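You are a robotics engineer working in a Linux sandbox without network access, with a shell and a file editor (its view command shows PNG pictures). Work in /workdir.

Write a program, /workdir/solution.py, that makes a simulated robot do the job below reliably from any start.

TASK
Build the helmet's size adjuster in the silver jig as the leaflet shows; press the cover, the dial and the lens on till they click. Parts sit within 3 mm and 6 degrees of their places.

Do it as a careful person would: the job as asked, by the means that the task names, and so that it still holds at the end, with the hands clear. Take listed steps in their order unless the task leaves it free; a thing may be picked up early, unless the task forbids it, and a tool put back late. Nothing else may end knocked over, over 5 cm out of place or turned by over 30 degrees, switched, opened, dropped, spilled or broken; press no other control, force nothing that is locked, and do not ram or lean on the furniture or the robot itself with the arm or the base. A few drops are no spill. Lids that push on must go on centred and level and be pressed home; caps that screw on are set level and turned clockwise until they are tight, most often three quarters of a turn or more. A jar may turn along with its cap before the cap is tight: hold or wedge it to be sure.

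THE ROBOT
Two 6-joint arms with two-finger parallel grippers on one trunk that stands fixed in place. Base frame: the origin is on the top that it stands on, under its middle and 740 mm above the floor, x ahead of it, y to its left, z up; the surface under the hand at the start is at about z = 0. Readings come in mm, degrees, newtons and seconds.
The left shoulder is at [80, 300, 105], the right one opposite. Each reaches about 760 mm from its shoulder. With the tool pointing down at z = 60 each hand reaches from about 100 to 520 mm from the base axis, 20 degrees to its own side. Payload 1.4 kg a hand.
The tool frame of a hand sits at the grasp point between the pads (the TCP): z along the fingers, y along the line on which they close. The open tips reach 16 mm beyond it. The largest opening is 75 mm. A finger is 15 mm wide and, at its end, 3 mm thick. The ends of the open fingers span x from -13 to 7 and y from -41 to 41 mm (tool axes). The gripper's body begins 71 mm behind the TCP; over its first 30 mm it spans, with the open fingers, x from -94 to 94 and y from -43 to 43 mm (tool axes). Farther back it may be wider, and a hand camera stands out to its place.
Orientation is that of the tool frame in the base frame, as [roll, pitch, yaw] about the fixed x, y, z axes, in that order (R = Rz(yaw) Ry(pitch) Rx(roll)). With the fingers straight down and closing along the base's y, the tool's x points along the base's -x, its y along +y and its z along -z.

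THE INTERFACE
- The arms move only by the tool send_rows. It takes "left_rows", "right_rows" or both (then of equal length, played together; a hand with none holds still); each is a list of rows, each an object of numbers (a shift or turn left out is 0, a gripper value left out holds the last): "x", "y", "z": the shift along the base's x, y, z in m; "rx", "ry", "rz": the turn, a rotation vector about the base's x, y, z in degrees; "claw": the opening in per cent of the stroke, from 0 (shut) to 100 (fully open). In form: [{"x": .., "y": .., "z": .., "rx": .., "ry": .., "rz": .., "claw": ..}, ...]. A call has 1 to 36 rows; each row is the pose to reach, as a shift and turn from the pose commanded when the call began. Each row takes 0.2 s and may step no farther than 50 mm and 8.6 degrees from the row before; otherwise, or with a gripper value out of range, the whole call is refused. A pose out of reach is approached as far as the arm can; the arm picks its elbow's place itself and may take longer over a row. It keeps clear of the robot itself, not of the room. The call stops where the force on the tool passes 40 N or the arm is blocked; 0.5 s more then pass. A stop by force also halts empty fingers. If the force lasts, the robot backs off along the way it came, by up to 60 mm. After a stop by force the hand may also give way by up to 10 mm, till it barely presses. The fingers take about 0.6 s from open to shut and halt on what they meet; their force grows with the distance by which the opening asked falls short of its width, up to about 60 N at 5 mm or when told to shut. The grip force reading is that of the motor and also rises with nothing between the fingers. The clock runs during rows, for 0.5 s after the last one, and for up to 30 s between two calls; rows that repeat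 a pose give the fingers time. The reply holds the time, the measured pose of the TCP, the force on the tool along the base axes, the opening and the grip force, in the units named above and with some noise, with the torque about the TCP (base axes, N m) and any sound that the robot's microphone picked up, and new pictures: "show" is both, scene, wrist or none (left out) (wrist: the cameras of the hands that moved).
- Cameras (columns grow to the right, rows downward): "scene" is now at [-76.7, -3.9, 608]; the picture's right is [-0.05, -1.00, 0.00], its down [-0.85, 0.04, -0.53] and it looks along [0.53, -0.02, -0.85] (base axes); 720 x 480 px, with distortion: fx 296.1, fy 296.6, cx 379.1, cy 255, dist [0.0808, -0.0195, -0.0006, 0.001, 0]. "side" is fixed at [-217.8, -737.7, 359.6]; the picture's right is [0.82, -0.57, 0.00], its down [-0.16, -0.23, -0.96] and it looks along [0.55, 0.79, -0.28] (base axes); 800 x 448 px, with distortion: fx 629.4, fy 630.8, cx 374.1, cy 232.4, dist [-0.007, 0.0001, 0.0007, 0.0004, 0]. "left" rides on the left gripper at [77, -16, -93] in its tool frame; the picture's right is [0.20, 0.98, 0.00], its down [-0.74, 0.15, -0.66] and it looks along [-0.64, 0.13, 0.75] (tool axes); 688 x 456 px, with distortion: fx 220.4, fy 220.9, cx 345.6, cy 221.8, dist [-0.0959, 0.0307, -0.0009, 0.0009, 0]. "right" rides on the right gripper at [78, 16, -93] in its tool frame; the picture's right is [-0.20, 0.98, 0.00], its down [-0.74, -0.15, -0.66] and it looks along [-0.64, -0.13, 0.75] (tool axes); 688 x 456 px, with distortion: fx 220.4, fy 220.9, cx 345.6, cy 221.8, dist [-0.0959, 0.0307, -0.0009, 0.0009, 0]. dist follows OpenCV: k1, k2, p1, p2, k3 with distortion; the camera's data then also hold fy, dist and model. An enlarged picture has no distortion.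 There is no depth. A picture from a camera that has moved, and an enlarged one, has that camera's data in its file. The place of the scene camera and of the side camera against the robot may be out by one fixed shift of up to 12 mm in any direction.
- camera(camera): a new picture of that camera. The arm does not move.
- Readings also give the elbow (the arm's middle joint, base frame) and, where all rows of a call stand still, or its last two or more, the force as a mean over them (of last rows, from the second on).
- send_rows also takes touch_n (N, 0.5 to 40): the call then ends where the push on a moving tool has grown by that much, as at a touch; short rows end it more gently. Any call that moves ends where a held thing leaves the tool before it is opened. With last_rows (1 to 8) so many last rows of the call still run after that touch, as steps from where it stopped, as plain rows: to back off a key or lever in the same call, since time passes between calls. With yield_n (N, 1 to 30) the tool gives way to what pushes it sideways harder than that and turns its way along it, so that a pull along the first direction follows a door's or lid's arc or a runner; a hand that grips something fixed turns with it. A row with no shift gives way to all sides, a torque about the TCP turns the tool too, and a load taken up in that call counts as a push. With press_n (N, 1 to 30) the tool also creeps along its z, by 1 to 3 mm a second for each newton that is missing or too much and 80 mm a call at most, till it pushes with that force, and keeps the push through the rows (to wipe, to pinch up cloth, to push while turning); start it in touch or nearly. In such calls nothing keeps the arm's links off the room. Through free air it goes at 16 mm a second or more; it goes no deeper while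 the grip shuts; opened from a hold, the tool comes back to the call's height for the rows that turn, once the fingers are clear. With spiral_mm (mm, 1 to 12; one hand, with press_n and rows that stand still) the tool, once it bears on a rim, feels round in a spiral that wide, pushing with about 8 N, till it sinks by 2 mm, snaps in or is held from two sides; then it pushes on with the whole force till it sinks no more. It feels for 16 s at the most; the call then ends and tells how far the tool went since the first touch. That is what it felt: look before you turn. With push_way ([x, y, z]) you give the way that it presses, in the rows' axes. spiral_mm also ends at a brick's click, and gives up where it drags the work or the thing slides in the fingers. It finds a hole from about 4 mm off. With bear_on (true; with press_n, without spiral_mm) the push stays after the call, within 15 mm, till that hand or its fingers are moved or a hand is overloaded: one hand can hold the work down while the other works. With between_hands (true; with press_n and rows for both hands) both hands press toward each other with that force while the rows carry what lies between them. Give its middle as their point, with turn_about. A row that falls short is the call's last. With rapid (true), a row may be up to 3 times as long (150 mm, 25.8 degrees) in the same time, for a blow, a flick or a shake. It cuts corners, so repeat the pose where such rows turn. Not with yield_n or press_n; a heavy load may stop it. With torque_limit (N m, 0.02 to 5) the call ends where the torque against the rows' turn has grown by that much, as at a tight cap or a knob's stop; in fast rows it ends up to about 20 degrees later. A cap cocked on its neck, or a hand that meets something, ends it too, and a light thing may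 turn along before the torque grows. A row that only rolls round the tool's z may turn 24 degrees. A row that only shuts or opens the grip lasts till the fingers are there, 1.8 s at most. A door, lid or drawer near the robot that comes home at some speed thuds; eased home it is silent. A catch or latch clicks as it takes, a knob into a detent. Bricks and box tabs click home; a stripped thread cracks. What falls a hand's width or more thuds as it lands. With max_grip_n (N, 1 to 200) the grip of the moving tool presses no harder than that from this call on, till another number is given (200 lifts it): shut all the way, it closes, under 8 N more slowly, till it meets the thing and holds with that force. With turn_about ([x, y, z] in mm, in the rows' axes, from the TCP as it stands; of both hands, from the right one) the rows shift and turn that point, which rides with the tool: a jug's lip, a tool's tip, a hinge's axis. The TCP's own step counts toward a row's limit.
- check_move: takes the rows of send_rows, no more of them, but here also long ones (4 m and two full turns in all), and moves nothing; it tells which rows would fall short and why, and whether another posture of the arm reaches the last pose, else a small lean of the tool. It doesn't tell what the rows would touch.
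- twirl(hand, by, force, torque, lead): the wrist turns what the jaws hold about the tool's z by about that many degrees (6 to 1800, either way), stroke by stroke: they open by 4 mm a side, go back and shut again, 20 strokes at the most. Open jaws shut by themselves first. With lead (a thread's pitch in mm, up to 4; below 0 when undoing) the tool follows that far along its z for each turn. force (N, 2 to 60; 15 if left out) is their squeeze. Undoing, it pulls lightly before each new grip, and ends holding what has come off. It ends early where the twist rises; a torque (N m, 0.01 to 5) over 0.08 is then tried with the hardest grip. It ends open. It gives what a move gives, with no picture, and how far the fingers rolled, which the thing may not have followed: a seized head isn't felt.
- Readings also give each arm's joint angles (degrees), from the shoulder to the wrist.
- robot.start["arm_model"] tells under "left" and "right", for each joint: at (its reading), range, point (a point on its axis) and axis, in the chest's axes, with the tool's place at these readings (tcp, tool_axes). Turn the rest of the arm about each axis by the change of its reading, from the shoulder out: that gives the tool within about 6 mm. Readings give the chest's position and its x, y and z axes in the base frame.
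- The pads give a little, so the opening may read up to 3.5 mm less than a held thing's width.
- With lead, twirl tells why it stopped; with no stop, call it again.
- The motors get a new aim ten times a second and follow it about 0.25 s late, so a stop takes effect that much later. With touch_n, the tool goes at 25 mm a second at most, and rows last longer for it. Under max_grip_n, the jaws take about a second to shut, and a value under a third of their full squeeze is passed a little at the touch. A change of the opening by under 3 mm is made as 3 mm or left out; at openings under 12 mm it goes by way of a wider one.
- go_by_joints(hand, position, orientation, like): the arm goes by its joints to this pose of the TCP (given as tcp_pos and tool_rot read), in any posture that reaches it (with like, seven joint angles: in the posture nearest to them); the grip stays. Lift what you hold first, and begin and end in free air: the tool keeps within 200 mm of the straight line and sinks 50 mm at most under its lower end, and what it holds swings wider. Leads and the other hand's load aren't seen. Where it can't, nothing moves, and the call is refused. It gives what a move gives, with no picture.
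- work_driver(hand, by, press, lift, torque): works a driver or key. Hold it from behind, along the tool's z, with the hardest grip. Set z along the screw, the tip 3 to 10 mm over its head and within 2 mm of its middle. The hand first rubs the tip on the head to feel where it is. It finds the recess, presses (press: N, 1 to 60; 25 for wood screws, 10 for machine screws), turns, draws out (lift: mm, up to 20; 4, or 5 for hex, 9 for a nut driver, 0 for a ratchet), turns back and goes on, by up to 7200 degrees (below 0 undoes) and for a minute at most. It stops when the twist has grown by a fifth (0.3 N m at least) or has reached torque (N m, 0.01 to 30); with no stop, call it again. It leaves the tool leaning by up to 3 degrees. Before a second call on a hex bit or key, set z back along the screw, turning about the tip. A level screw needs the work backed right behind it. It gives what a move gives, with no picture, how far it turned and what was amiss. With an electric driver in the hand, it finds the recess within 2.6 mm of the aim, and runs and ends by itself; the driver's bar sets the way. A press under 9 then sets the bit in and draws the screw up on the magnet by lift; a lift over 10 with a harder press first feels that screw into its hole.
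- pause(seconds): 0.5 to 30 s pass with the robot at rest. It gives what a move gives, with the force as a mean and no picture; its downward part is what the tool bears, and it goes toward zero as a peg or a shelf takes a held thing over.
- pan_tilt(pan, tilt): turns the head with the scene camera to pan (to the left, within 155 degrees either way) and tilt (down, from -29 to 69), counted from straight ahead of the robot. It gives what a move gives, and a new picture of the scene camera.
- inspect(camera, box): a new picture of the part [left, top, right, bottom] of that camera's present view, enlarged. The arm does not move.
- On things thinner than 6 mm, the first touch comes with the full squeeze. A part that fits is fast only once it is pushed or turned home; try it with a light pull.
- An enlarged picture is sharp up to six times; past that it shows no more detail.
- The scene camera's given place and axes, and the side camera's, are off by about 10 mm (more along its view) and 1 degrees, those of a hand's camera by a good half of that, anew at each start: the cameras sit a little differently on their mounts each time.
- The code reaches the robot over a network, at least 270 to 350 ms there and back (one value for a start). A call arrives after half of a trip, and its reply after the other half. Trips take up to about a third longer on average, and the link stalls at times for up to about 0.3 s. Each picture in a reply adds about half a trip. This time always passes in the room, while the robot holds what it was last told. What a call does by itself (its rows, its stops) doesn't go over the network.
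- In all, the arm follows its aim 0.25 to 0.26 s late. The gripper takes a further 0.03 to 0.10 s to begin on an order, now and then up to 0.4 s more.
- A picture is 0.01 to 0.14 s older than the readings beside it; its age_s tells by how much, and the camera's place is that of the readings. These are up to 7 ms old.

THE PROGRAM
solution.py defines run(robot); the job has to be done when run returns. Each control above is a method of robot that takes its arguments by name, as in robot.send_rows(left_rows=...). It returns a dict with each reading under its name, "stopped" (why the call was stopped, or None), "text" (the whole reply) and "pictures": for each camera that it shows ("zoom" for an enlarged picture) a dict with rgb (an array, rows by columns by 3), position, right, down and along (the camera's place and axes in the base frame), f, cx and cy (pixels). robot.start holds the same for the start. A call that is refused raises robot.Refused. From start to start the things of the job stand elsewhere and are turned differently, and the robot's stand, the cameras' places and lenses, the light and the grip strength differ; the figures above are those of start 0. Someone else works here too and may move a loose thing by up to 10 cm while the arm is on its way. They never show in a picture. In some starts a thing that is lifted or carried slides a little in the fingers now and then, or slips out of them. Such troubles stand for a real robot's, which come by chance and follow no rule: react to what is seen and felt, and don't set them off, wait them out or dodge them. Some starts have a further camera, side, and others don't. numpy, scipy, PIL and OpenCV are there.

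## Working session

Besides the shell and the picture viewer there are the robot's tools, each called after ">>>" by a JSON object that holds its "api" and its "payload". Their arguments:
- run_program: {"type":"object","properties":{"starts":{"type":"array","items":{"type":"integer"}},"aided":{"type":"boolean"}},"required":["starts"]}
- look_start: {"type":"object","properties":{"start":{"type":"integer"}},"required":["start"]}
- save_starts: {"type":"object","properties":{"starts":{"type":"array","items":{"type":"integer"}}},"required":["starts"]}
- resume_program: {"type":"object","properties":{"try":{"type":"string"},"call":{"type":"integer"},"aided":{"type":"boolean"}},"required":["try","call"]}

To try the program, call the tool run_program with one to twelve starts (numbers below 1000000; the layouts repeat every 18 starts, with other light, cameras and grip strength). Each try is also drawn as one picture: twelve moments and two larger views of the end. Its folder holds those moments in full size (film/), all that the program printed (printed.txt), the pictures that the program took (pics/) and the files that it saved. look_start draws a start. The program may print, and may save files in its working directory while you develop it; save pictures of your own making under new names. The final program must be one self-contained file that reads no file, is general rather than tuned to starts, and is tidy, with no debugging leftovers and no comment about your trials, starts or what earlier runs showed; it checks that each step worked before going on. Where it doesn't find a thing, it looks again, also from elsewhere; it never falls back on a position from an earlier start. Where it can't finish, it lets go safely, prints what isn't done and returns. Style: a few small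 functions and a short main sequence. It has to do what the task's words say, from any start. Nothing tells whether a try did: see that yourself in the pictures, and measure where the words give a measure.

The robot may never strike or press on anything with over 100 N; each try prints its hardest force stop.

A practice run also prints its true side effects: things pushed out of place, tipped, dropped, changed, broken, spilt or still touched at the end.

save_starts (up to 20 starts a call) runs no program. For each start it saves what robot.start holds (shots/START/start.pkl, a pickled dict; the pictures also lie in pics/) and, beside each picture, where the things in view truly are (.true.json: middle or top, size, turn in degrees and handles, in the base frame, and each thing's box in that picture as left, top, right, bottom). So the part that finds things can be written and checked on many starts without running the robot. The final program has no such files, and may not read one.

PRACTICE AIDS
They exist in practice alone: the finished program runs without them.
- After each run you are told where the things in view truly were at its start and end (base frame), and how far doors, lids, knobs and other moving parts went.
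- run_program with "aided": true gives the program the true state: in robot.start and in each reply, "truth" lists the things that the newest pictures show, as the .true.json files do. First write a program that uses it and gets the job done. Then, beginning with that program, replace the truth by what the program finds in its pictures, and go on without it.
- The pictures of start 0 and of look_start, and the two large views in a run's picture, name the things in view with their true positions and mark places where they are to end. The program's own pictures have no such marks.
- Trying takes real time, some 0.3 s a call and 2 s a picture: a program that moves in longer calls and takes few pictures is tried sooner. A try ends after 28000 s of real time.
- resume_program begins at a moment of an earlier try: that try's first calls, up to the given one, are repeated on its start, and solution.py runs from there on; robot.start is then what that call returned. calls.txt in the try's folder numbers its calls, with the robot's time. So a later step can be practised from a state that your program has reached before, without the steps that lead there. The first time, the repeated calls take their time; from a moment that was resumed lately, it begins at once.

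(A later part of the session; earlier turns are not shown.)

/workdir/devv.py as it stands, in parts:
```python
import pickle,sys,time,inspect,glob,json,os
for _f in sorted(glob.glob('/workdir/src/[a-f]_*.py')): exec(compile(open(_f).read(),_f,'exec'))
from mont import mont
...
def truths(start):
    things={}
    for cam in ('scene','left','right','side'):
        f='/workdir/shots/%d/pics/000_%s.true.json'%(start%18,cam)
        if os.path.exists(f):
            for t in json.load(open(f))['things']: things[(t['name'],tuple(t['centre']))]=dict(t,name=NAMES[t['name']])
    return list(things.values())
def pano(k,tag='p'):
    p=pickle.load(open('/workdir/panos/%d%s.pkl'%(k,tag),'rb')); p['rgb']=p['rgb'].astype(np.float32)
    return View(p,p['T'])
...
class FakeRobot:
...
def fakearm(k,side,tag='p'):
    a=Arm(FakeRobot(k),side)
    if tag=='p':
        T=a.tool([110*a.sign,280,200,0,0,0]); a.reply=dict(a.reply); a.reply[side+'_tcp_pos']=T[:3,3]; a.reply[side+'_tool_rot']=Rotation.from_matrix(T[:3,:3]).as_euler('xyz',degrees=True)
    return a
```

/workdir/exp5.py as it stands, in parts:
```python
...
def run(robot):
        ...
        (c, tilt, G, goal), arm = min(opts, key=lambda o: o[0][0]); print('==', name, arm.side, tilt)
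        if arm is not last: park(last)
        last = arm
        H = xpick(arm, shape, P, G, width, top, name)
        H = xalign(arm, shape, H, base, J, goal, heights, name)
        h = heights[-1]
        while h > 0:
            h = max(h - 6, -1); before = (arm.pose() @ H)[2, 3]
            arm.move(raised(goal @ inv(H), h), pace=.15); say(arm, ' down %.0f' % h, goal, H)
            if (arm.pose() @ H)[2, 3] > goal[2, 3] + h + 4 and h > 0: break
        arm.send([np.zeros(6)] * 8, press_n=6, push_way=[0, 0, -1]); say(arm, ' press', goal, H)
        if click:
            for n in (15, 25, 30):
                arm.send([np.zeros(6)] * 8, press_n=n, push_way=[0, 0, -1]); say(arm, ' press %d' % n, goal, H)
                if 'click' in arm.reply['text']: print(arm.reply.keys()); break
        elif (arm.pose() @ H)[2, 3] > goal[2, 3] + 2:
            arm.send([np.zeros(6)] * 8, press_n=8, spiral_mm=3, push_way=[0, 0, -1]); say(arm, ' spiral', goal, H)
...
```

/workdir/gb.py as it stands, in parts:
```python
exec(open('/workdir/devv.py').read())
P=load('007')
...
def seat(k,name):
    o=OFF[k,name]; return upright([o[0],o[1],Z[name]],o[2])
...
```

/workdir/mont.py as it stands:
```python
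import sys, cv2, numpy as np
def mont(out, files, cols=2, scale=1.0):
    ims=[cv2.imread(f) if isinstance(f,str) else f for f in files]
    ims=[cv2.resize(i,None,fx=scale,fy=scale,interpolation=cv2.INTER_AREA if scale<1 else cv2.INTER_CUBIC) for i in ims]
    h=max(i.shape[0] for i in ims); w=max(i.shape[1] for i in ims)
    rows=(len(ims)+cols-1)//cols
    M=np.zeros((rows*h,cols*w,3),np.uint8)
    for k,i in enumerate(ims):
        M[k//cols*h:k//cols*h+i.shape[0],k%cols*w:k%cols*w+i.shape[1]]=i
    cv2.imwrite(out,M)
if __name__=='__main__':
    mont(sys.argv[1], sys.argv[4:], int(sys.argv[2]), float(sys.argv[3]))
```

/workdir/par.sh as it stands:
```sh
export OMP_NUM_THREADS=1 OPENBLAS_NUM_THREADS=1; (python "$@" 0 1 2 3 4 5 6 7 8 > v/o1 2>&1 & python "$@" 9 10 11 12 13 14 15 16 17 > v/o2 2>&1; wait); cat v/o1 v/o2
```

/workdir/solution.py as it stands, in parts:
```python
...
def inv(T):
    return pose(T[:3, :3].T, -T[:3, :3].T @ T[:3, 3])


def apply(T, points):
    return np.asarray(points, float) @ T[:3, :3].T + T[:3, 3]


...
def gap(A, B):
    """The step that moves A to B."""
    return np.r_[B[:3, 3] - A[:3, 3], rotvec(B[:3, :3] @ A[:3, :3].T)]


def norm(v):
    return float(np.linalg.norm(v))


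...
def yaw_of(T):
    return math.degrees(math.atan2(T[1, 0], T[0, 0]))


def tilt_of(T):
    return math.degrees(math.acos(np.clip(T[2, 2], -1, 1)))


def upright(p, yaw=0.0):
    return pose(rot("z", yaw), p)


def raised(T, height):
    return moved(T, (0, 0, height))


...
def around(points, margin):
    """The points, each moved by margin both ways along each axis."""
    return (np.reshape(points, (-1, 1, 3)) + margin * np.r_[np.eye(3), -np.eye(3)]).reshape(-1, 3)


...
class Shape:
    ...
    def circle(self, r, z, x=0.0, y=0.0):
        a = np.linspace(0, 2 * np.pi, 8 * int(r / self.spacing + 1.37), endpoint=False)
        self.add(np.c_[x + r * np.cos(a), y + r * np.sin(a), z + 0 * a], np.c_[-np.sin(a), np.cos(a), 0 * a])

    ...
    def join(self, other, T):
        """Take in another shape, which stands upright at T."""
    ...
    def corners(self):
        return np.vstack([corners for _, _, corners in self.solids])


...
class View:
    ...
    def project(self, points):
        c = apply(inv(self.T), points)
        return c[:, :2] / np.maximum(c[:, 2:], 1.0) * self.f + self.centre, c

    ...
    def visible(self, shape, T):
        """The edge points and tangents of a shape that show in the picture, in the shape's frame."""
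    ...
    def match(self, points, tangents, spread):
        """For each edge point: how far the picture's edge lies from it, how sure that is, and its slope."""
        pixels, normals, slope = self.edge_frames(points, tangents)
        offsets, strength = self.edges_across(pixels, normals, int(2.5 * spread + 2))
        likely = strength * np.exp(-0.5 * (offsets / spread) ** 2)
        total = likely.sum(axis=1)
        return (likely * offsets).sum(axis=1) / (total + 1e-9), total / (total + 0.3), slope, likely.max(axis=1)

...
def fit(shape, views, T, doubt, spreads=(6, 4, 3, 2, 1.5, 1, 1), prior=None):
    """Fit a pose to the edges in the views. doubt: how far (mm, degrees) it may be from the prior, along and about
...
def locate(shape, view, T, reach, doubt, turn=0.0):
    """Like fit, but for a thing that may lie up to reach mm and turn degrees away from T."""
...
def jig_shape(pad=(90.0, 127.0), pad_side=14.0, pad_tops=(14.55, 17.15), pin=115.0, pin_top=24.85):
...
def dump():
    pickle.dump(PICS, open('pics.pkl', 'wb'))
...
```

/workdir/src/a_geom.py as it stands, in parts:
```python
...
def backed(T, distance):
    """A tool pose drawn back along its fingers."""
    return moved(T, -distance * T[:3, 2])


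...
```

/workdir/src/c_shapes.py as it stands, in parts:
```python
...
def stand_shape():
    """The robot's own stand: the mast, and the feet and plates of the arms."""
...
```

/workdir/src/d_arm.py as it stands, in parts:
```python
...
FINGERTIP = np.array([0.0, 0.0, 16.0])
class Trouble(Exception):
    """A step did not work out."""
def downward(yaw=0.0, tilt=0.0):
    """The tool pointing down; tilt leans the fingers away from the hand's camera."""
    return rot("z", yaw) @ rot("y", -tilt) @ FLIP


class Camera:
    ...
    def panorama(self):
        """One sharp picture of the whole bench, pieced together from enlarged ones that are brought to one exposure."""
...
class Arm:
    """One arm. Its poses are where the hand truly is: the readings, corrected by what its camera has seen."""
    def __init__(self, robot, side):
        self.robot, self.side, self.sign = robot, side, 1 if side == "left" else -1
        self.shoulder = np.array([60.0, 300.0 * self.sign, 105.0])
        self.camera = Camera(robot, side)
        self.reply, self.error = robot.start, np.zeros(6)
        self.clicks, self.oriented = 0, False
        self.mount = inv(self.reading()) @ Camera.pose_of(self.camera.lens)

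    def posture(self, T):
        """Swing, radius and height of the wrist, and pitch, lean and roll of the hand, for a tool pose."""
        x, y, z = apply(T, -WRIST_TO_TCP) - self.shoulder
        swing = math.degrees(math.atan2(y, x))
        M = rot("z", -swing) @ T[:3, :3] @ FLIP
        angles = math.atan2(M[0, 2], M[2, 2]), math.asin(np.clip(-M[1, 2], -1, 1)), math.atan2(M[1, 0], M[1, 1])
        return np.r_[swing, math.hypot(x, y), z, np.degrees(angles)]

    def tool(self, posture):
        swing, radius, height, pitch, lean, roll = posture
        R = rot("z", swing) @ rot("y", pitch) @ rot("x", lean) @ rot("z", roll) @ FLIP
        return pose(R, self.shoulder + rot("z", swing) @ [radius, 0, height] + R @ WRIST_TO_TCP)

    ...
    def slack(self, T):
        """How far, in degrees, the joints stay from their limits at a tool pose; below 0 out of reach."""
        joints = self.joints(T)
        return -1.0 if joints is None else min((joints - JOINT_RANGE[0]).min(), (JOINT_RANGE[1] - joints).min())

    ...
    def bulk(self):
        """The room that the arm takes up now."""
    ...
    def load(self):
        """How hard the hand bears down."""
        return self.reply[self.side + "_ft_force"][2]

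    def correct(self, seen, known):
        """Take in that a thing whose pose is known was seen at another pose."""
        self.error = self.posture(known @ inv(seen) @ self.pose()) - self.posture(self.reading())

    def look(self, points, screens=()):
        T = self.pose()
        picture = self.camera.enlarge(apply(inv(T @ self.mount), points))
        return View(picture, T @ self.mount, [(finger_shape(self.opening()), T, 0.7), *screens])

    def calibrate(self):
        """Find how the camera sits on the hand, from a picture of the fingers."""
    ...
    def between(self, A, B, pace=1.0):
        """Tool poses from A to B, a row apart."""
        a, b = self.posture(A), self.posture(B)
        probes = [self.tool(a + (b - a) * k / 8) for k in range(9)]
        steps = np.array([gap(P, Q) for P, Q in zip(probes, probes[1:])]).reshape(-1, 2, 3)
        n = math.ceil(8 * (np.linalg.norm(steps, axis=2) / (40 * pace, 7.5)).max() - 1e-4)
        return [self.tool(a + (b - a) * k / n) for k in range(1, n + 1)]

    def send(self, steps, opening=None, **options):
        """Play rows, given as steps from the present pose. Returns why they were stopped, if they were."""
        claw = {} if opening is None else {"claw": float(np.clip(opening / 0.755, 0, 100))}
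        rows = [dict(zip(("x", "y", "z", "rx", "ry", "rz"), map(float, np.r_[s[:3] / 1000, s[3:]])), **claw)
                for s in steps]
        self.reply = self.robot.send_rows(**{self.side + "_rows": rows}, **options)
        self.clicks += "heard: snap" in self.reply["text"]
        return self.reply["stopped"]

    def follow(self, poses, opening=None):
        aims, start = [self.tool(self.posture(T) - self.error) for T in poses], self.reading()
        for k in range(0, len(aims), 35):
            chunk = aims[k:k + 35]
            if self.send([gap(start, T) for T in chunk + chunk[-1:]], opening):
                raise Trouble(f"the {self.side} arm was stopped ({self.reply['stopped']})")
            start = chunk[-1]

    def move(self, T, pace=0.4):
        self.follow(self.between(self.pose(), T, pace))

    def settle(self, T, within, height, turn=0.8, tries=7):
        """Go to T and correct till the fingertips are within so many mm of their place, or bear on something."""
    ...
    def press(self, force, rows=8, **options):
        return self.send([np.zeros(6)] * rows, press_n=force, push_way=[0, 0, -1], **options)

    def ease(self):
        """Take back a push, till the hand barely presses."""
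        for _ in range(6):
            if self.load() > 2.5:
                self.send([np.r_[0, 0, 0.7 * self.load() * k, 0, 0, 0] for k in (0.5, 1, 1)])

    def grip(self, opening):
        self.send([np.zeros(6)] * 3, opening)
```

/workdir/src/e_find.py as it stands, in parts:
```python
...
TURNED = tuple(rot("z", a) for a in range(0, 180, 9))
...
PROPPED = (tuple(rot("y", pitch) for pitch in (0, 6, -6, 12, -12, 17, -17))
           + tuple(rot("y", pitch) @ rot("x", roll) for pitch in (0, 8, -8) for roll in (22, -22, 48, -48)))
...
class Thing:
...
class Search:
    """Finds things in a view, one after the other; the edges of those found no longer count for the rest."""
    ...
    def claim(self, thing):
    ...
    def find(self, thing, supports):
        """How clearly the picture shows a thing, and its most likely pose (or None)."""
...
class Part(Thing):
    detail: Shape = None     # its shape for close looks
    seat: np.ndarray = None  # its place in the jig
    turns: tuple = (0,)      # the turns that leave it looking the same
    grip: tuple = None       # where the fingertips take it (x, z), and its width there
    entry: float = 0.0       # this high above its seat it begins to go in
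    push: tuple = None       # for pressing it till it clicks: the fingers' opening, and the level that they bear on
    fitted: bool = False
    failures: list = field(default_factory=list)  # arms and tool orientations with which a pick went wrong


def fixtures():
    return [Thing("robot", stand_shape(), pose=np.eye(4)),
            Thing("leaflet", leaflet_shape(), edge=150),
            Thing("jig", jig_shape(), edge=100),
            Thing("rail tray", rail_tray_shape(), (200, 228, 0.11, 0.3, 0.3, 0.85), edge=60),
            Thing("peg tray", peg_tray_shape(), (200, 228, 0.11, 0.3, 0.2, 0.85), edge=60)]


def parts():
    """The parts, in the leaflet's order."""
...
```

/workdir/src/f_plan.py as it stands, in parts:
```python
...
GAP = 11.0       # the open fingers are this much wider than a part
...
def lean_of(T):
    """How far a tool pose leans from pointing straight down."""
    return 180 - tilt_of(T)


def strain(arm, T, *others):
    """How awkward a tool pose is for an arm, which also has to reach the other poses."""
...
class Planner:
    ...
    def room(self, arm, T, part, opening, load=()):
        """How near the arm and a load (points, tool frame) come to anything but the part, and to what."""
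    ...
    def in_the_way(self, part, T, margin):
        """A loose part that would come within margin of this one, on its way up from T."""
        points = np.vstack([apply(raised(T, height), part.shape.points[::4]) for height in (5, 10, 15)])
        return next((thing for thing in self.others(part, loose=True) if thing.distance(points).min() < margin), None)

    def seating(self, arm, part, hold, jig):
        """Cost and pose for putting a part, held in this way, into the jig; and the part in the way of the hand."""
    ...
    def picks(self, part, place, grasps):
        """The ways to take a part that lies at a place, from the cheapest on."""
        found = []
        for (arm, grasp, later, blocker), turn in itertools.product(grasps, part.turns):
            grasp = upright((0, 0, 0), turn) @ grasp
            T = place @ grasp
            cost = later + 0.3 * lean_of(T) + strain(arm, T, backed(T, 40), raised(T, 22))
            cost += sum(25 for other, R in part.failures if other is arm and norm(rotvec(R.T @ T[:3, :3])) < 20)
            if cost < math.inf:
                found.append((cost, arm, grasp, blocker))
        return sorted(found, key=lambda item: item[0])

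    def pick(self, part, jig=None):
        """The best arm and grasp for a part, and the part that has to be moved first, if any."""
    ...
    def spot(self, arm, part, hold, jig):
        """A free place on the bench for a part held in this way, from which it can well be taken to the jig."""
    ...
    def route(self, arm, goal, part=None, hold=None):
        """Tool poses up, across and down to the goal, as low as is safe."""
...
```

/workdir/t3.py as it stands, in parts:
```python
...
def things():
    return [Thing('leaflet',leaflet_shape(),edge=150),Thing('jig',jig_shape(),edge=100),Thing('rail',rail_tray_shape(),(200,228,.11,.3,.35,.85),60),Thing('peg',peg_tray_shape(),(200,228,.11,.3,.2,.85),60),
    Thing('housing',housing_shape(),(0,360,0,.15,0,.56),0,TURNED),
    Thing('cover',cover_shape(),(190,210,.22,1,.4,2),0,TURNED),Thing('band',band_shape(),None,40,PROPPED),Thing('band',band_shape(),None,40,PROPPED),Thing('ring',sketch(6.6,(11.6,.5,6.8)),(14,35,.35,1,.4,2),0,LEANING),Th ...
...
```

```bash
cd /workdir && df -h /workdir | tail -1; du -sh runs; ls runs/007_start12 runs/007_start12/pics | head -30
cat > src/g_job.py <<'E'


# ---------------------------------------------------------------- keeping track of the bench

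PARKED = (120, 280, 250)
LOOKOUTS = PARKED, (0, 380, 280), (140, 360, 260), (-25, 300, 280)
CONFIRMED = 0.42  # a thing counts as seen where this share of its edges shows


@dataclass
class Held:
    arm: Arm
    part: Part
    hold: np.ndarray    # the part's pose in the tool frame
    share: float = 1.0  # the share of its edges that showed there

    def pose(self):
        return self.arm.pose() @ self.hold

    def tool_for(self, T, height=0.0):
        return raised(T @ inv(self.hold), height)


class Bench:
    """The robot, and what it knows of the things before it."""

    def __init__(self, robot):
        self.arms = [Arm(robot, side) for side in ("left", "right")]
        self.scene, self.scene_error = Camera(robot, "scene"), np.eye(4)
        self.stand, self.leaflet, self.jig, *self.trays = fixtures()
        self.parts = parts()
        self.things = [self.stand, self.leaflet, self.jig, *self.trays, *self.parts]
        self.planner = Planner(self.arms, self.things)
        self.assembly = jig_shape()
        self.held = None
        robot.pan_tilt(pan=0, tilt=60)

    def loose(self):
        return [part for part in self.parts if not part.fitted]

    def go(self, arm, goal, opening=None):
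        load = (self.held.part, self.held.hold) if self.held and self.held.arm is arm else ()
        arm.follow(self.planner.route(arm, goal, *load), opening)
        log_arm(arm, "go room %.0f" % self.planner.route_room, gap(goal, arm.pose()))  #DEV

    def park(self, arm, place=PARKED):
        goal = arm.tool([place[0] * arm.sign, *place[1:], 0, 0, 0])
        if norm(gap(arm.pose(), goal)) > 40:
            self.go(arm, goal)

    def overview(self):
        """A picture of the whole bench, tied to the base frame by the arms' base plates."""
        view = self.scene.panorama()
        T, share = locate(self.stand.shape, view, np.eye(4), 50, (12, 12, 15, 0.7, 0.7, 1), 2)
        if share > 0.65:
            self.scene_error = T
        view.T = inv(self.scene_error) @ view.T
        return view

    def search(self, view):
        """Look in a view for all that hasn't been seen clearly; the plain grey parts come last."""
        search = Search(view, [self.stand] + [Thing("arm", arm.bulk(), pose=np.eye(4)) for arm in self.arms])
        loose, supports = sorted(self.loose(), key=lambda part: part.colour is None), []
        for thing in [thing for thing in self.things if thing not in loose] + loose:
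            if thing.clarity < 1:
                clarity, T = search.find(thing, supports if thing in loose else [])
                if T is not None and clarity > thing.clarity:
                    thing.clarity, thing.pose = clarity, T
            if thing.clarity > 0:
                search.claim(thing)
                if thing is self.leaflet:
                    search.masks.append(thing)
                elif thing not in loose or thing.rests is TURNED:
                    supports.append(thing)
        log_search(self, view)  #DEV

    def survey(self, wanted):
        """Find the loose things anew, with the arms in one place after the other till the wanted ones are clear."""
        for thing in self.leaflet, *self.loose():
            thing.clarity = 0.0
        for place in LOOKOUTS:
            for arm in self.arms:
                self.park(arm, place)
            self.search(self.overview())
            if all(thing.clarity >= 1 for thing in wanted):
                break
        for part in self.loose():
            part.pose = part.pose if part.clarity else None
        if self.jig.pose is None:
            raise Trouble("the jig isn't to be seen")
        self.jig.pose = upright((*self.jig.pose[:2, 3], 0), yaw_of(self.jig.pose) % 180 - 180)
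        bands = [part for part in self.loose() if part.rests is PROPPED]
        found = sorted((band.pose for band in bands if band.clarity), key=lambda T: norm(gap(T, self.jig.pose)[:2]))
        for band, T in itertools.zip_longest(bands, found):
            band.pose = T

    def sight_jig(self, arm, view, rough=False):
        """Correct the arm by where its camera sees the jig with the parts in it. Returns that pose."""
        search = (30, (10, 10, 4, 2, 2, 4), 10) if rough else (8, (3, 3, 1.5, 0.7, 0.7, 1))
        seen, share = locate(self.assembly, view, self.jig.pose, *search)
        log_fit("jig", view, self.assembly, self.jig.pose, seen, share)  #DEV
        if share < CONFIRMED:
            raise Trouble("the jig doesn't look as it should")
        arm.correct(seen, self.jig.pose)
        return seen

    def employ(self, arm):
        """Get the other arm out of the way, and let this one take its bearings if it has none."""
        self.park(next(other for other in self.arms if other is not arm))
        if not arm.oriented:
            x, y, _ = self.jig.pose[:3, 3] - arm.shoulder
            arm.calibrate()
            self.go(arm, arm.tool([math.degrees(math.atan2(y, x)), min(math.hypot(x, y) - 10, 400), 255, 0, 0, 0]))
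            self.sight_jig(arm, arm.look(around(apply(self.jig.pose, [(-110, 0, 12), (110, 0, 12)]), 45)), rough=True)
            arm.oriented = True
            log("  error", arm.side, arm.error)  #DEV


# ---------------------------------------------------------------- picking up and setting down

def extent(part, T, margin):
    return around(apply(T, part.shape.corners()), margin)


def gripping(arm, part):
    return -5 < arm.opening() - part.grip[2] < 3


def sight_part(arm, part, rough):
    """Measure with the hand's camera where a part lies."""
    view = arm.look(extent(part, part.pose, 18 if rough else 5))
    if rough:
        roll, pitch = np.minimum(12, 400 / np.abs(part.shape.points).max(axis=0)[1::-1])
        leans = [(0, 0, 0), (roll, 0, 0), (-roll, 0, 0), (0, pitch, 0), (0, -pitch, 0)]
        leans += [(180, 0, 0)] * (tilt_of(part.pose) > 70)
        seen, share = locate(part.detail, view, part.pose, 22, (10, 10, 4, 3, 3, 4), 6, leans)
    else:
        seen, share = locate(part.detail, view, part.pose, 4, (2, 2, 1, 1.5, 1.5, 2))
    log_fit(part.name + (" rough" if rough else " fine"), view, part.detail, part.pose, seen, share)  #DEV
    if share < CONFIRMED:
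        part.misses.append(part.pose[:3, 3])
        raise Trouble(f"the {part.name} isn't where it was")
    part.pose = seen


def sight_held(held, view):
    """Measure how a part sits in the fingers; if it doesn't show as well as before, it may have slid."""
    shape, expected = held.part.detail, held.pose()
    seen, share = fit(shape, [view], expected, (0.7, 0.7, 0.5, 1, 1, 1), (3, 2, 1.5, 1, 1))
    if share < 0.85 * held.share:
        leans = [angle * held.hold[1, :3] for angle in (0, 5, -5, 11, -11, 18, -18)]
        seen, share = max((seen, share), locate(shape, view, expected, 8, [2] * 6, 0, leans), key=lambda f: f[1])
    log_fit(held.part.name + " held", view, shape, expected, seen, share)  #DEV
    if share < CONFIRMED or not gripping(held.arm, held.part):
        raise Trouble(f"the {held.part.name} isn't held as it should be")
    held.hold, held.share = inv(held.arm.pose()) @ seen, share


def approach(bench, part):
    """Bring an open hand just over a part. Returns the arm, and the grasp."""
    clear = part.shape.corners()[:, 2].max() - part.grip[1] + 3
    for _ in range(3):
        arm, grasp, _ = bench.planner.pick(part, bench.jig.pose)
        log_plan(bench, part, arm, grasp)  #DEV
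        bench.employ(arm)
        thought = part.pose
        part.attempts.append((arm, (thought @ grasp)[:3, :3]))
        bench.go(arm, backed(thought @ grasp, clear + 20), part.grip[2] + GAP)
        sight_part(arm, part, rough=True)
        twist = upright((0, 0, 0), -yaw_of(inv(thought) @ part.pose) * (len(part.turns) > 2))
        if norm(gap(thought, part.pose @ twist)) < 12 and arm.slack(part.pose @ twist @ grasp) > 1:
            arm.settle(backed(part.pose @ twist @ grasp, clear), 1.5, 2, 1.5)
            return arm, twist @ grasp
        part.attempts.pop()
    raise Trouble(f"the place of the {part.name} is unclear")


def take(bench, part):
    """Pick a part up."""
    arm, grasp = approach(bench, part)
    sight_part(arm, part, rough=False)
    arm.move(backed(part.pose @ grasp, 3), 0.3)
    arm.settle(part.pose @ grasp, 1.0, 0.8, 1.2, tries=5)
    held = Held(arm, part, inv(arm.pose()) @ part.pose)
    log_arm(arm, "grasp", gap(part.pose @ grasp, arm.pose()))  #DEV
    arm.grip(0)
    log_arm(arm, "shut")  #DEV
    if not gripping(arm, part):
        raise Trouble(f"the fingers missed the {part.name}")
    bench.held = held
    arm.move(raised(arm.pose(), 28))
    sight_held(held, arm.look(extent(part, held.pose(), 6)))
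    part.attempts.pop()
    return held


def let_go(bench):
    arm, part = bench.held.arm, bench.held.part
    arm.ease()
    arm.grip(max(arm.opening() + 6, part.grip[2] + GAP))
    log_arm(arm, "open")  #DEV
    bench.held = None
    arm.move(backed(arm.pose(), 32))


def set_down(bench, held):
    """Put the held part in a free place on the bench."""
    arm, goal = held.arm, bench.planner.spot(held.arm, held.part, held.hold, bench.jig.pose)
    log("  spot", goal[:3, 3], round(yaw_of(goal)), round(tilt_of(goal)))  #DEV
    bench.go(arm, held.tool_for(goal, 28))
    arm.settle(held.tool_for(goal, 7), 3, 2, 3)
    for _ in range(3):
        if arm.load() < 3:
            arm.press(3, rows=6)
            log_arm(arm, "touch", gap(goal, held.pose()))  #DEV
    held.part.pose = upright((*held.pose()[:2, 3], 0), yaw_of(held.pose()))
    let_go(bench)


def free_hands(bench):
    """Put down what is held, and take the hands away from the work."""
    held = bench.held
    if held and held.arm.opening() > 3:
        held.arm.ease()
        held.arm.move(raised(held.arm.pose(), 25))
        set_down(bench, held)
    bench.held = None
    for arm in bench.arms:
        if arm.pose()[2, 3] < 70:
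            arm.ease()
            arm.grip(arm.opening() + 8)
            arm.move(backed(arm.pose(), 32))


# ---------------------------------------------------------------- building

def jig_view(bench, arm, part, T):
    return arm.look(np.r_[extent(part, T, 5), around(apply(bench.jig.pose, (0, 0, 22)), 42)])


def align(bench, held, goal, height):
    """Bring the held part to this height over its seat, and look at both. Returns how much that told."""
    held.arm.settle(held.tool_for(goal, height), 1.0, 1.2)
    before, view = held.pose(), jig_view(bench, held.arm, held.part, held.pose())
    sight_held(held, view)
    view.screens.append((held.part.detail, held.pose(), 1.0))
    bench.sight_jig(held.arm, view)
    return norm(gap(before, held.pose()))


def lower(held, goal):
    """Lower the held part into its seat, feeling for the way if it catches. Returns whether it went in."""
    arm, entry = held.arm, held.part.entry
    limit = goal[2, 3] + (3.5 if held.part.push else 2.3)
    arm.settle(held.tool_for(goal, entry + 3), 0.4, 1.0, 0.4)
    log_arm(arm, "ready", gap(goal, held.pose()))  #DEV
    for height in np.linspace(entry + 3, 0, math.ceil(entry / 6 + 1.5))[1:]:
        if arm.load() < 4:
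            arm.move(held.tool_for(goal, height), 0.15)
            log_arm(arm, "down %.0f" % height, gap(goal, held.pose()))  #DEV
    arm.press(6)
    log_arm(arm, "press", gap(goal, held.pose()))  #DEV
    if held.pose()[2, 3] > limit:
        arm.press(8, spiral_mm=3)
        log_arm(arm, "spiral", gap(goal, held.pose()))  #DEV
    return held.pose()[2, 3] < limit


def insert(bench, held, goal):
    """Put the held part into its seat and let go of it."""
    arm, part = held.arm, held.part
    hover = max(part.entry + 16, bench.assembly.corners()[:, 2].max() - goal[2, 3] + 10)
    bench.go(arm, held.tool_for(goal, hover))
    for _ in range(3):
        align(bench, held, goal, hover)
        for _ in range(3):
            if align(bench, held, goal, part.entry + 4) < 2.0:
                break
        if lower(held, goal):
            part.pose = held.pose()
            return let_go(bench)
        arm.ease()
        arm.move(raised(arm.pose(), 12))
    raise Trouble(f"the {part.name} won't go in")


def check(bench, arm, part, goal):
    """Look whether a part sits in its seat."""
    view = jig_view(bench, arm, part, goal)
    view.screens.append((part.detail, goal, 1.0))
    jig = bench.sight_jig(arm, view)
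    view.screens[-1], expected = (bench.assembly, jig, -0.2), jig @ inv(bench.jig.pose) @ goal
    seen, share = locate(part.detail, view, expected, 4, (1, 1, 1.5, 2, 2, 2), 6 * (len(part.turns) > 2))
    log_fit(part.name + " done", view, part.detail, expected, seen, share)  #DEV
    miss = inv(expected) @ seen
    askew = max(tilt_of(miss), abs(yaw_of(miss)) * (len(part.turns) < 3))
    if share < CONFIRMED or norm(miss[:2, 3]) > 2.2 or miss[2, 3] > (4 if part.push else 2.2) or askew > 4:
        raise Trouble(f"the {part.name} doesn't sit right")
    part.pose = goal @ miss


def press_home(arm, part, goal):
    """Press on the middle of a part with the fingertips till it clicks."""
    opening, level = part.push
    turns = [downward(yaw, tilt) for yaw in range(0, 360, 15) for tilt in (0, 8, 16)]
    T = min((pose(R, apply(goal, (0, 0, level)) - R @ FINGERTIP) for R in turns),
            key=lambda T: strain(arm, T, raised(T, 25)) + lean_of(T) + 0.1 * norm(gap(T, arm.pose())[3:]))
    arm.follow(arm.between(arm.pose(), raised(T, 22), 0.5), opening)
    arm.settle(raised(T, 5), 0.8, 1.5, 3)
    for force, rows in (5, 6), (14, 6), (24, 8), (30, 14):
        if not arm.clicked:
            arm.press(force, rows)
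            log_arm(arm, "push %d" % force, gap(T, arm.pose()))  #DEV
    for _ in range(5):
        if not arm.clicked and arm.load() < 35 and not arm.reply["stopped"]:
            arm.send([np.r_[0, 0, -2.0 * k, 0, 0, 0] for k in (1, 2, 2)])
            log_arm(arm, "more", gap(T, arm.pose()))  #DEV
    arm.ease()
    log_arm(arm, "eased", gap(T, arm.pose()))  #DEV
    arm.move(raised(arm.pose(), 25))
    if not arm.clicked:
        raise Trouble(f"the {part.name} didn't click")


def advance(bench, part):
    """Carry a part, or one that is in its way, to its next place."""
    planner, jig = bench.planner, bench.jig.pose
    if part.pose is None:
        raise Trouble(f"the {part.name} isn't to be seen")
    blocker = (planner.in_the_way(part, part.pose, 0) or planner.in_the_way(part, raised(jig @ part.seat, -5), 5)
               or planner.pick(part, jig)[2])
    held = take(bench, blocker or part)
    cost, goal, blocker = planner.seating(held.arm, held.part, held.hold, jig)
    log("  seating %.0f" % cost, blocker and blocker.name)  #DEV
    if held.part is not part or cost == math.inf or blocker:
        return set_down(bench, held)
    held.arm.clicked = False
    insert(bench, held, goal)
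    if not (part.push and held.arm.clicked):
        check(bench, held.arm, part, goal)
    if part.push and not held.arm.clicked:
        press_home(held.arm, part, goal)
    part.pose, part.fitted, part.clarity = upright(goal[:3, 3], yaw_of(part.pose)), True, math.inf
    bench.assembly.join(part.detail, inv(jig) @ part.pose)


def fit_part(bench, part):
    troubled = False
    for _ in range(10):
        try:
            if troubled:
                free_hands(bench)
                bench.survey([part])
                troubled = False
            advance(bench, part)
        except Trouble as trouble:
            print(f"Trying again, as {trouble}.")
            log("TROUBLE", trouble)  #DEV
            troubled = True
        if part.fitted:
            return
    raise Trouble(f"the {part.name} could not be fitted")


def run(robot):
    bench = Bench(robot)
    try:
        bench.survey(bench.things)
        for part in bench.parts:
            log("==", part.name, "t=%.0f" % max(a.reply["clock"] for a in bench.arms))  #DEV
            fit_part(bench, part)
        print("The size adjuster is built.")
    except Trouble as trouble:
        print(f"Stopped, as {trouble}. Not fitted:", ", ".join(part.name for part in bench.loose()))
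        free_hands(bench)
    for arm in bench.arms:
        bench.park(arm)
    log("end t=%.0f" % max(a.reply["clock"] for a in bench.arms))  #DEV
E
cat > src/devlog.py <<'E'


# ==== DEV
import pickle, time, json, os
np.set_printoptions(precision=1, suppress=True, linewidth=200, floatmode='fixed')
COUNT = [0]
def log(*a):
    with open('log.txt', 'a') as f: print(*a, file=f)
def keep(view, tag, items, **kw):
    COUNT[0] += 1; n = COUNT[0]; os.makedirs('ov', exist_ok=True)
    rgb = np.clip(view.rgb, 0, 255).astype(np.uint8)
    flat = lambda s: s.__dict__
    pickle.dump(dict(png=cv2.imencode('.png', rgb)[1], f=view.f, cx=view.centre[0], cy=view.centre[1], T=view.T, tag=tag,
                     screens=[(flat(s), T, g) for s, T, g in view.screens], **kw), open('ov/%03d.pkl' % n, 'wb'))
    im = rgb[:, :, ::-1].copy()
    for shape, T in items:
        p, t = view.visible(shape, T)
        if len(p) == 0: continue
        best = view.match(apply(T, p), t @ T[:3, :3].T, 1.0)[3]
        for u, b in zip(view.project(apply(T, p))[0], best):
            cv2.circle(im, tuple(int(round(x)) for x in u), 1, (0, 255, 0) if b > .4 else (0, 0, 255), -1)
    cv2.putText(im, '%d %s' % (n, tag), (5, 20), 0, .6, (0, 255, 255), 2)
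    cv2.imwrite('ov/%03d.jpg' % n, im)
    return n
def log_fit(tag, view, shape, expected, seen, share):
    n = keep(view, '%s %.2f' % (tag, share), [(shape, seen)], expected=expected, seen=seen, shape=shape.__dict__)
    log('  #%d %s %.2f' % (n, tag, share), gap(expected, seen), 'at', seen[:3, 3], 'tilt %.0f' % tilt_of(seen))
def log_search(bench, view):
    n = keep(view, 'search', [(t.shape, t.pose) for t in bench.things if t.clarity > 0])
    log('  #%d search' % n, '; '.join('%s %.1f' % (t.name, t.clarity) + (' (%.0f,%.0f,%.0f t%.0f)' % (*t.pose[:3, 3], tilt_of(t.pose)) if t.clarity else '') for t in bench.things if t.clarity < 99))
def log_plan(bench, part, arm, grasp):
    T = part.pose @ grasp
    log('  plan', part.name, arm.side, 'cost %.0f tilt %.0f lean %.0f' % (bench.planner.cost, lean_of(grasp), lean_of(T)), 'room %.1f' % bench.planner.room(arm, T, part, part.grip[2] + GAP)[0], arm.posture(T))
def log_arm(arm, tag, off=None):
    r = arm.reply
    log('    ', tag, '' if off is None else off, 'F', r[arm.side + '_ft_force'], 'open', arm.opening(), *[l[:200] for l in r['text'].split('\n') if not l.startswith(('left', 'right', 'chest', 'head', 'clock', 'stops so'))])
E
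cat > build.py <<'E'
import glob,sys,re
dev='final' not in sys.argv
s=''.join(open(f).read() for f in sorted(glob.glob('/workdir/src/[a-g]_*.py')))
if dev: s+=open('/workdir/src/devlog.py').read()
else: s=''.join(l for l in s.splitlines(True) if not l.rstrip().endswith('#DEV'))
compile(s,'solution.py','exec'); open('/workdir/solution.py','w').write(s); print(len(s.splitlines()),'lines', 'dev' if dev else 'final')
E
python - <<'E'
s=open('/workdir/src/d_arm.py').read()
s=s.replace("self.clicks, self.oriented = 0, False","self.clicked = self.oriented = False")
s=s.replace('''        self.reply = self.robot.send_rows(**{self.side + "_rows": rows}, **options)
        self.clicks += "heard: snap" in self.reply["text"]''','''        try:
            self.reply = self.robot.send_rows(**{self.side + "_rows": rows}, **options)
        except self.robot.Refused as refusal:
            raise Trouble(f"a move was refused ({refusal})")
        self.clicked |= "heard: snap" in self.reply["text"]''')
open('/workdir/src/d_arm.py','w').write(s)
s=open('/workdir/src/e_find.py').read()
s=s.replace("    failures: list = field(default_factory=list)  # arms and tool orientations with which a pick went wrong","    attempts: list = field(default_factory=list)  # arm and tool orientation of each pick that hasn't succeeded")
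s=s.replace('Thing("robot", stand_shape(), pose=np.eye(4))','Thing("robot", stand_shape(), pose=np.eye(4), clarity=math.inf)')
open('/workdir/src/e_find.py','w').write(s)
s=open('/workdir/src/f_plan.py').read()
s=s.replace("part.failures","part.attempts")
open('/workdir/src/f_plan.py','w').write(s)
s=open('/workdir/devv.py').read()
s=s.replace("[a-f]_*.py","[a-g]_*.py")
open('/workdir/devv.py','w').write(s)
E
cat > t4.py <<'E'
# offline survey -> worlds/k.pkl
from devv import *
os.makedirs('worlds',exist_ok=True)
def log_search(*a): pass
class B(Bench):
    def __init__(s,k):
        r=FakeRobot(k); r.pan_tilt=lambda **kw:None; Bench.__init__(s,r); s.k=k; s.tags=list('psps'); s.n=0
        s.scene.panorama=lambda: pano(k,s.tags.pop(0))
    def park(s,arm,place=None):
        arm.reply=fakearm(s.k,arm.side,s.tags[0]).reply
        if len(s.tags)==2: raise StopIteration
for k in map(int,sys.argv[1:]):
    b=B(k); out=[str(k)]; t0=time.time()
    try: b.survey(b.things)
    except StopIteration: out.append('UNCLEAR')
    for th in b.things[1:]:
        out.append('%s %.1f'%(th.name.split()[-1][:3],th.clarity))
        tt=[t for t in truths(k) if t['name']==th.name.split()[-1] and t['name']!='leaflet']
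        if tt and th.pose is not None:
            c=apply(th.pose,(th.shape.corners().min(0)+th.shape.corners().max(0))/2)
            t=min(tt,key=lambda t:norm(c-t['centre'])); e=norm((c-t['centre'])[:2]); dz=c[2]-t['centre'][2]; dt=tilt_of(th.pose)-t['tilt']
            if e>5 or abs(dz)>4 or abs(dt)>5: out.append('[e%.0f z%.0f t%.0f/%d]'%(e,dz,tilt_of(th.pose),t['tilt']))
    pickle.dump({t.name:t.pose for t in b.things},open('worlds/%d.pkl'%k,'wb')); print(*out,'v%d %.0fs'%(4-len(b.tags),time.time()-t0),flush=True)
E
bash par.sh t4.py
```

```text
/dev/vda        252G  2.7G   79G   4% /
765M	runs
runs/007_start12:
calls.txt
film
film.png
ov
pics
pics.pkl
printed.txt
solution.py

runs/007_start12/pics:
000_left.json
000_left.png
000_right.json
000_right.png
000_scene.json
000_scene.png
000_side.json
000_side.png
001_zoom.json
001_zoom.png
003_zoom.json
003_zoom.png
006_zoom.json
006_zoom.png
008_zoom.json
008_zoom.png
011_zoom.json
011_zoom.png
014_zoom.json
Traceback (most recent call last):
  File "/workdir/t4.py", line 14, in <module>
    try: b.survey(b.things)
         ~~~~~~~~^^^^^^^^^^
  File "/workdir/src/g_job.py", line 84, in survey
    self.search(self.overview())
    ~~~~~~~~~~~^^^^^^^^^^^^^^^^^
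  File "/workdir/src/g_job.py", line 75, in search
    log_search(self, view)  #DEV
    ^^^^^^^^^^
NameError: name 'log_search' is not defined
Traceback (most recent call last):
  File "/workdir/t4.py", line 14, in <module>
    try: b.survey(b.things)
         ~~~~~~~~^^^^^^^^^^
  File "/workdir/src/g_job.py", line 84, in survey
    self.search(self.overview())
    ~~~~~~~~~~~^^^^^^^^^^^^^^^^^
  File "/workdir/src/g_job.py", line 75, in search
    log_search(self, view)  #DEV
    ^^^^^^^^^^
NameError: name 'log_search' is not defined
```

```bash
cd /workdir && cat >> devv.py <<'E'
def log_search(*a): pass
log=log_fit=log_arm=log_plan=log_search
E
bash par.sh t4.py
```

```text
0 lea 4.1 jig 3.2 tra 4.4 tra 4.0 hou 1.5 ban 2.3 ban 1.6 pin 2.4 cov 3.3 rin 5.8 spa 1.7 dia 5.3 boa 6.0 len 4.4 v1 16s
1 lea 4.2 jig 3.3 tra 4.8 tra 4.3 hou 3.1 ban 2.5 ban 2.4 pin 2.6 cov 3.8 rin 7.2 spa 1.3 dia 5.6 boa 4.4 len 4.5 v1 16s
2 UNCLEAR lea 4.3 jig 3.3 tra 2.1 tra 4.7 hou 2.5 ban 2.1 ban 0.6 [e9 z22 t18/0] pin 2.1 cov 1.1 rin 6.4 spa 2.0 dia 5.1 boa 4.0 len 4.1 v2 20s
3 lea 4.7 jig 3.1 tra 3.5 tra 4.3 hou 2.7 ban 2.3 ban 2.2 pin 2.0 cov 3.7 rin 4.6 spa 1.9 dia 5.2 boa 3.7 len 4.7 v1 16s
4 lea 4.7 jig 3.1 tra 3.0 tra 3.1 hou 2.2 ban 1.9 ban 1.7 pin 1.4 cov 4.1 rin 2.8 spa 2.0 dia 4.9 boa 5.6 len 4.6 v1 16s
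5 UNCLEAR lea 3.9 jig 3.2 tra 3.8 tra 4.6 hou 2.6 ban 2.2 [e3 z6 t0/0] ban 0.9 pin 1.8 cov 3.9 rin 3.0 spa 1.1 dia 4.5 boa 5.2 len 4.2 v2 20s
6 UNCLEAR lea 4.5 jig 3.1 tra 3.9 tra 4.6 hou 0.0 ban 1.8 ban 1.3 pin 2.1 cov 3.1 rin 6.1 spa 2.4 dia 4.4 boa 4.5 len 3.9 v2 19s
7 lea 4.4 jig 3.1 tra 3.4 tra 4.3 hou 2.5 ban 1.8 ban 1.5 pin 1.2 cov 3.9 rin 6.6 spa 2.0 dia 4.6 boa 6.7 len 4.7 v1 17s
8 lea 4.0 jig 3.2 tra 3.2 tra 4.4 hou 2.9 ban 1.6 [e6 z3 t6/7] ban 1.4 pin 1.7 cov 4.3 rin 7.1 spa 1.2 dia 4.2 boa 6.6 len 4.1 v1 16s
9 lea 4.4 jig 3.2 tra 4.2 tra 4.0 hou 2.4 ban 1.6 ban 1.4 pin 1.6 cov 4.0 rin 2.7 spa 1.7 dia 4.5 boa 4.3 len 4.3 v1 16s
10 lea 4.7 jig 2.8 tra 3.2 tra 3.2 hou 2.9 ban 2.5 ban 1.1 pin 2.1 cov 4.9 rin 3.1 spa 2.0 dia 5.1 boa 6.6 len 4.0 v1 18s
11 UNCLEAR lea 4.6 jig 3.5 tra 4.6 tra 3.9 hou 2.9 ban 2.3 [e4 z8 t3/0] ban 2.1 pin 0.7 cov 4.7 rin 4.6 spa 1.9 dia 4.7 boa 6.0 len 4.9 v2 20s
12 lea 4.0 jig 3.2 tra 4.8 tra 4.1 hou 2.8 ban 2.0 [e4 z8 t3/0] ban 2.0 pin 1.7 cov 3.8 rin 2.0 spa 1.7 dia 5.0 boa 5.5 len 5.3 v1 15s
13 lea 4.6 jig 2.9 tra 4.1 tra 3.3 hou 2.9 ban 1.8 ban 1.7 pin 2.6 cov 4.2 rin 3.0 spa 1.9 dia 2.2 boa 6.0 len 4.1 v1 15s
14 UNCLEAR lea 3.8 jig 3.3 tra 4.2 tra 4.6 hou 2.1 ban 2.1 ban 1.9 pin 2.2 cov 3.8 rin 2.7 spa 0.9 dia 4.4 boa 5.3 len 5.1 v2 18s
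15 lea 3.6 jig 3.1 tra 4.5 tra 4.0 hou 2.7 ban 1.5 ban 1.3 pin 2.3 cov 4.3 rin 2.5 spa 1.5 dia 4.4 boa 6.3 len 4.7 v1 15s
16 lea 3.7 jig 3.1 tra 4.3 tra 4.0 hou 2.8 ban 2.2 ban 1.7 pin 1.7 cov 3.9 rin 5.1 spa 2.1 dia 5.1 boa 3.6 len 4.6 v1 16s
17 lea 4.4 jig 3.4 tra 4.8 tra 4.4 hou 2.5 ban 1.9 ban 1.3 pin 1.8 cov 1.7 rin 4.5 spa 1.6 dia 5.4 boa 5.2 len 3.7 v1 17s
```

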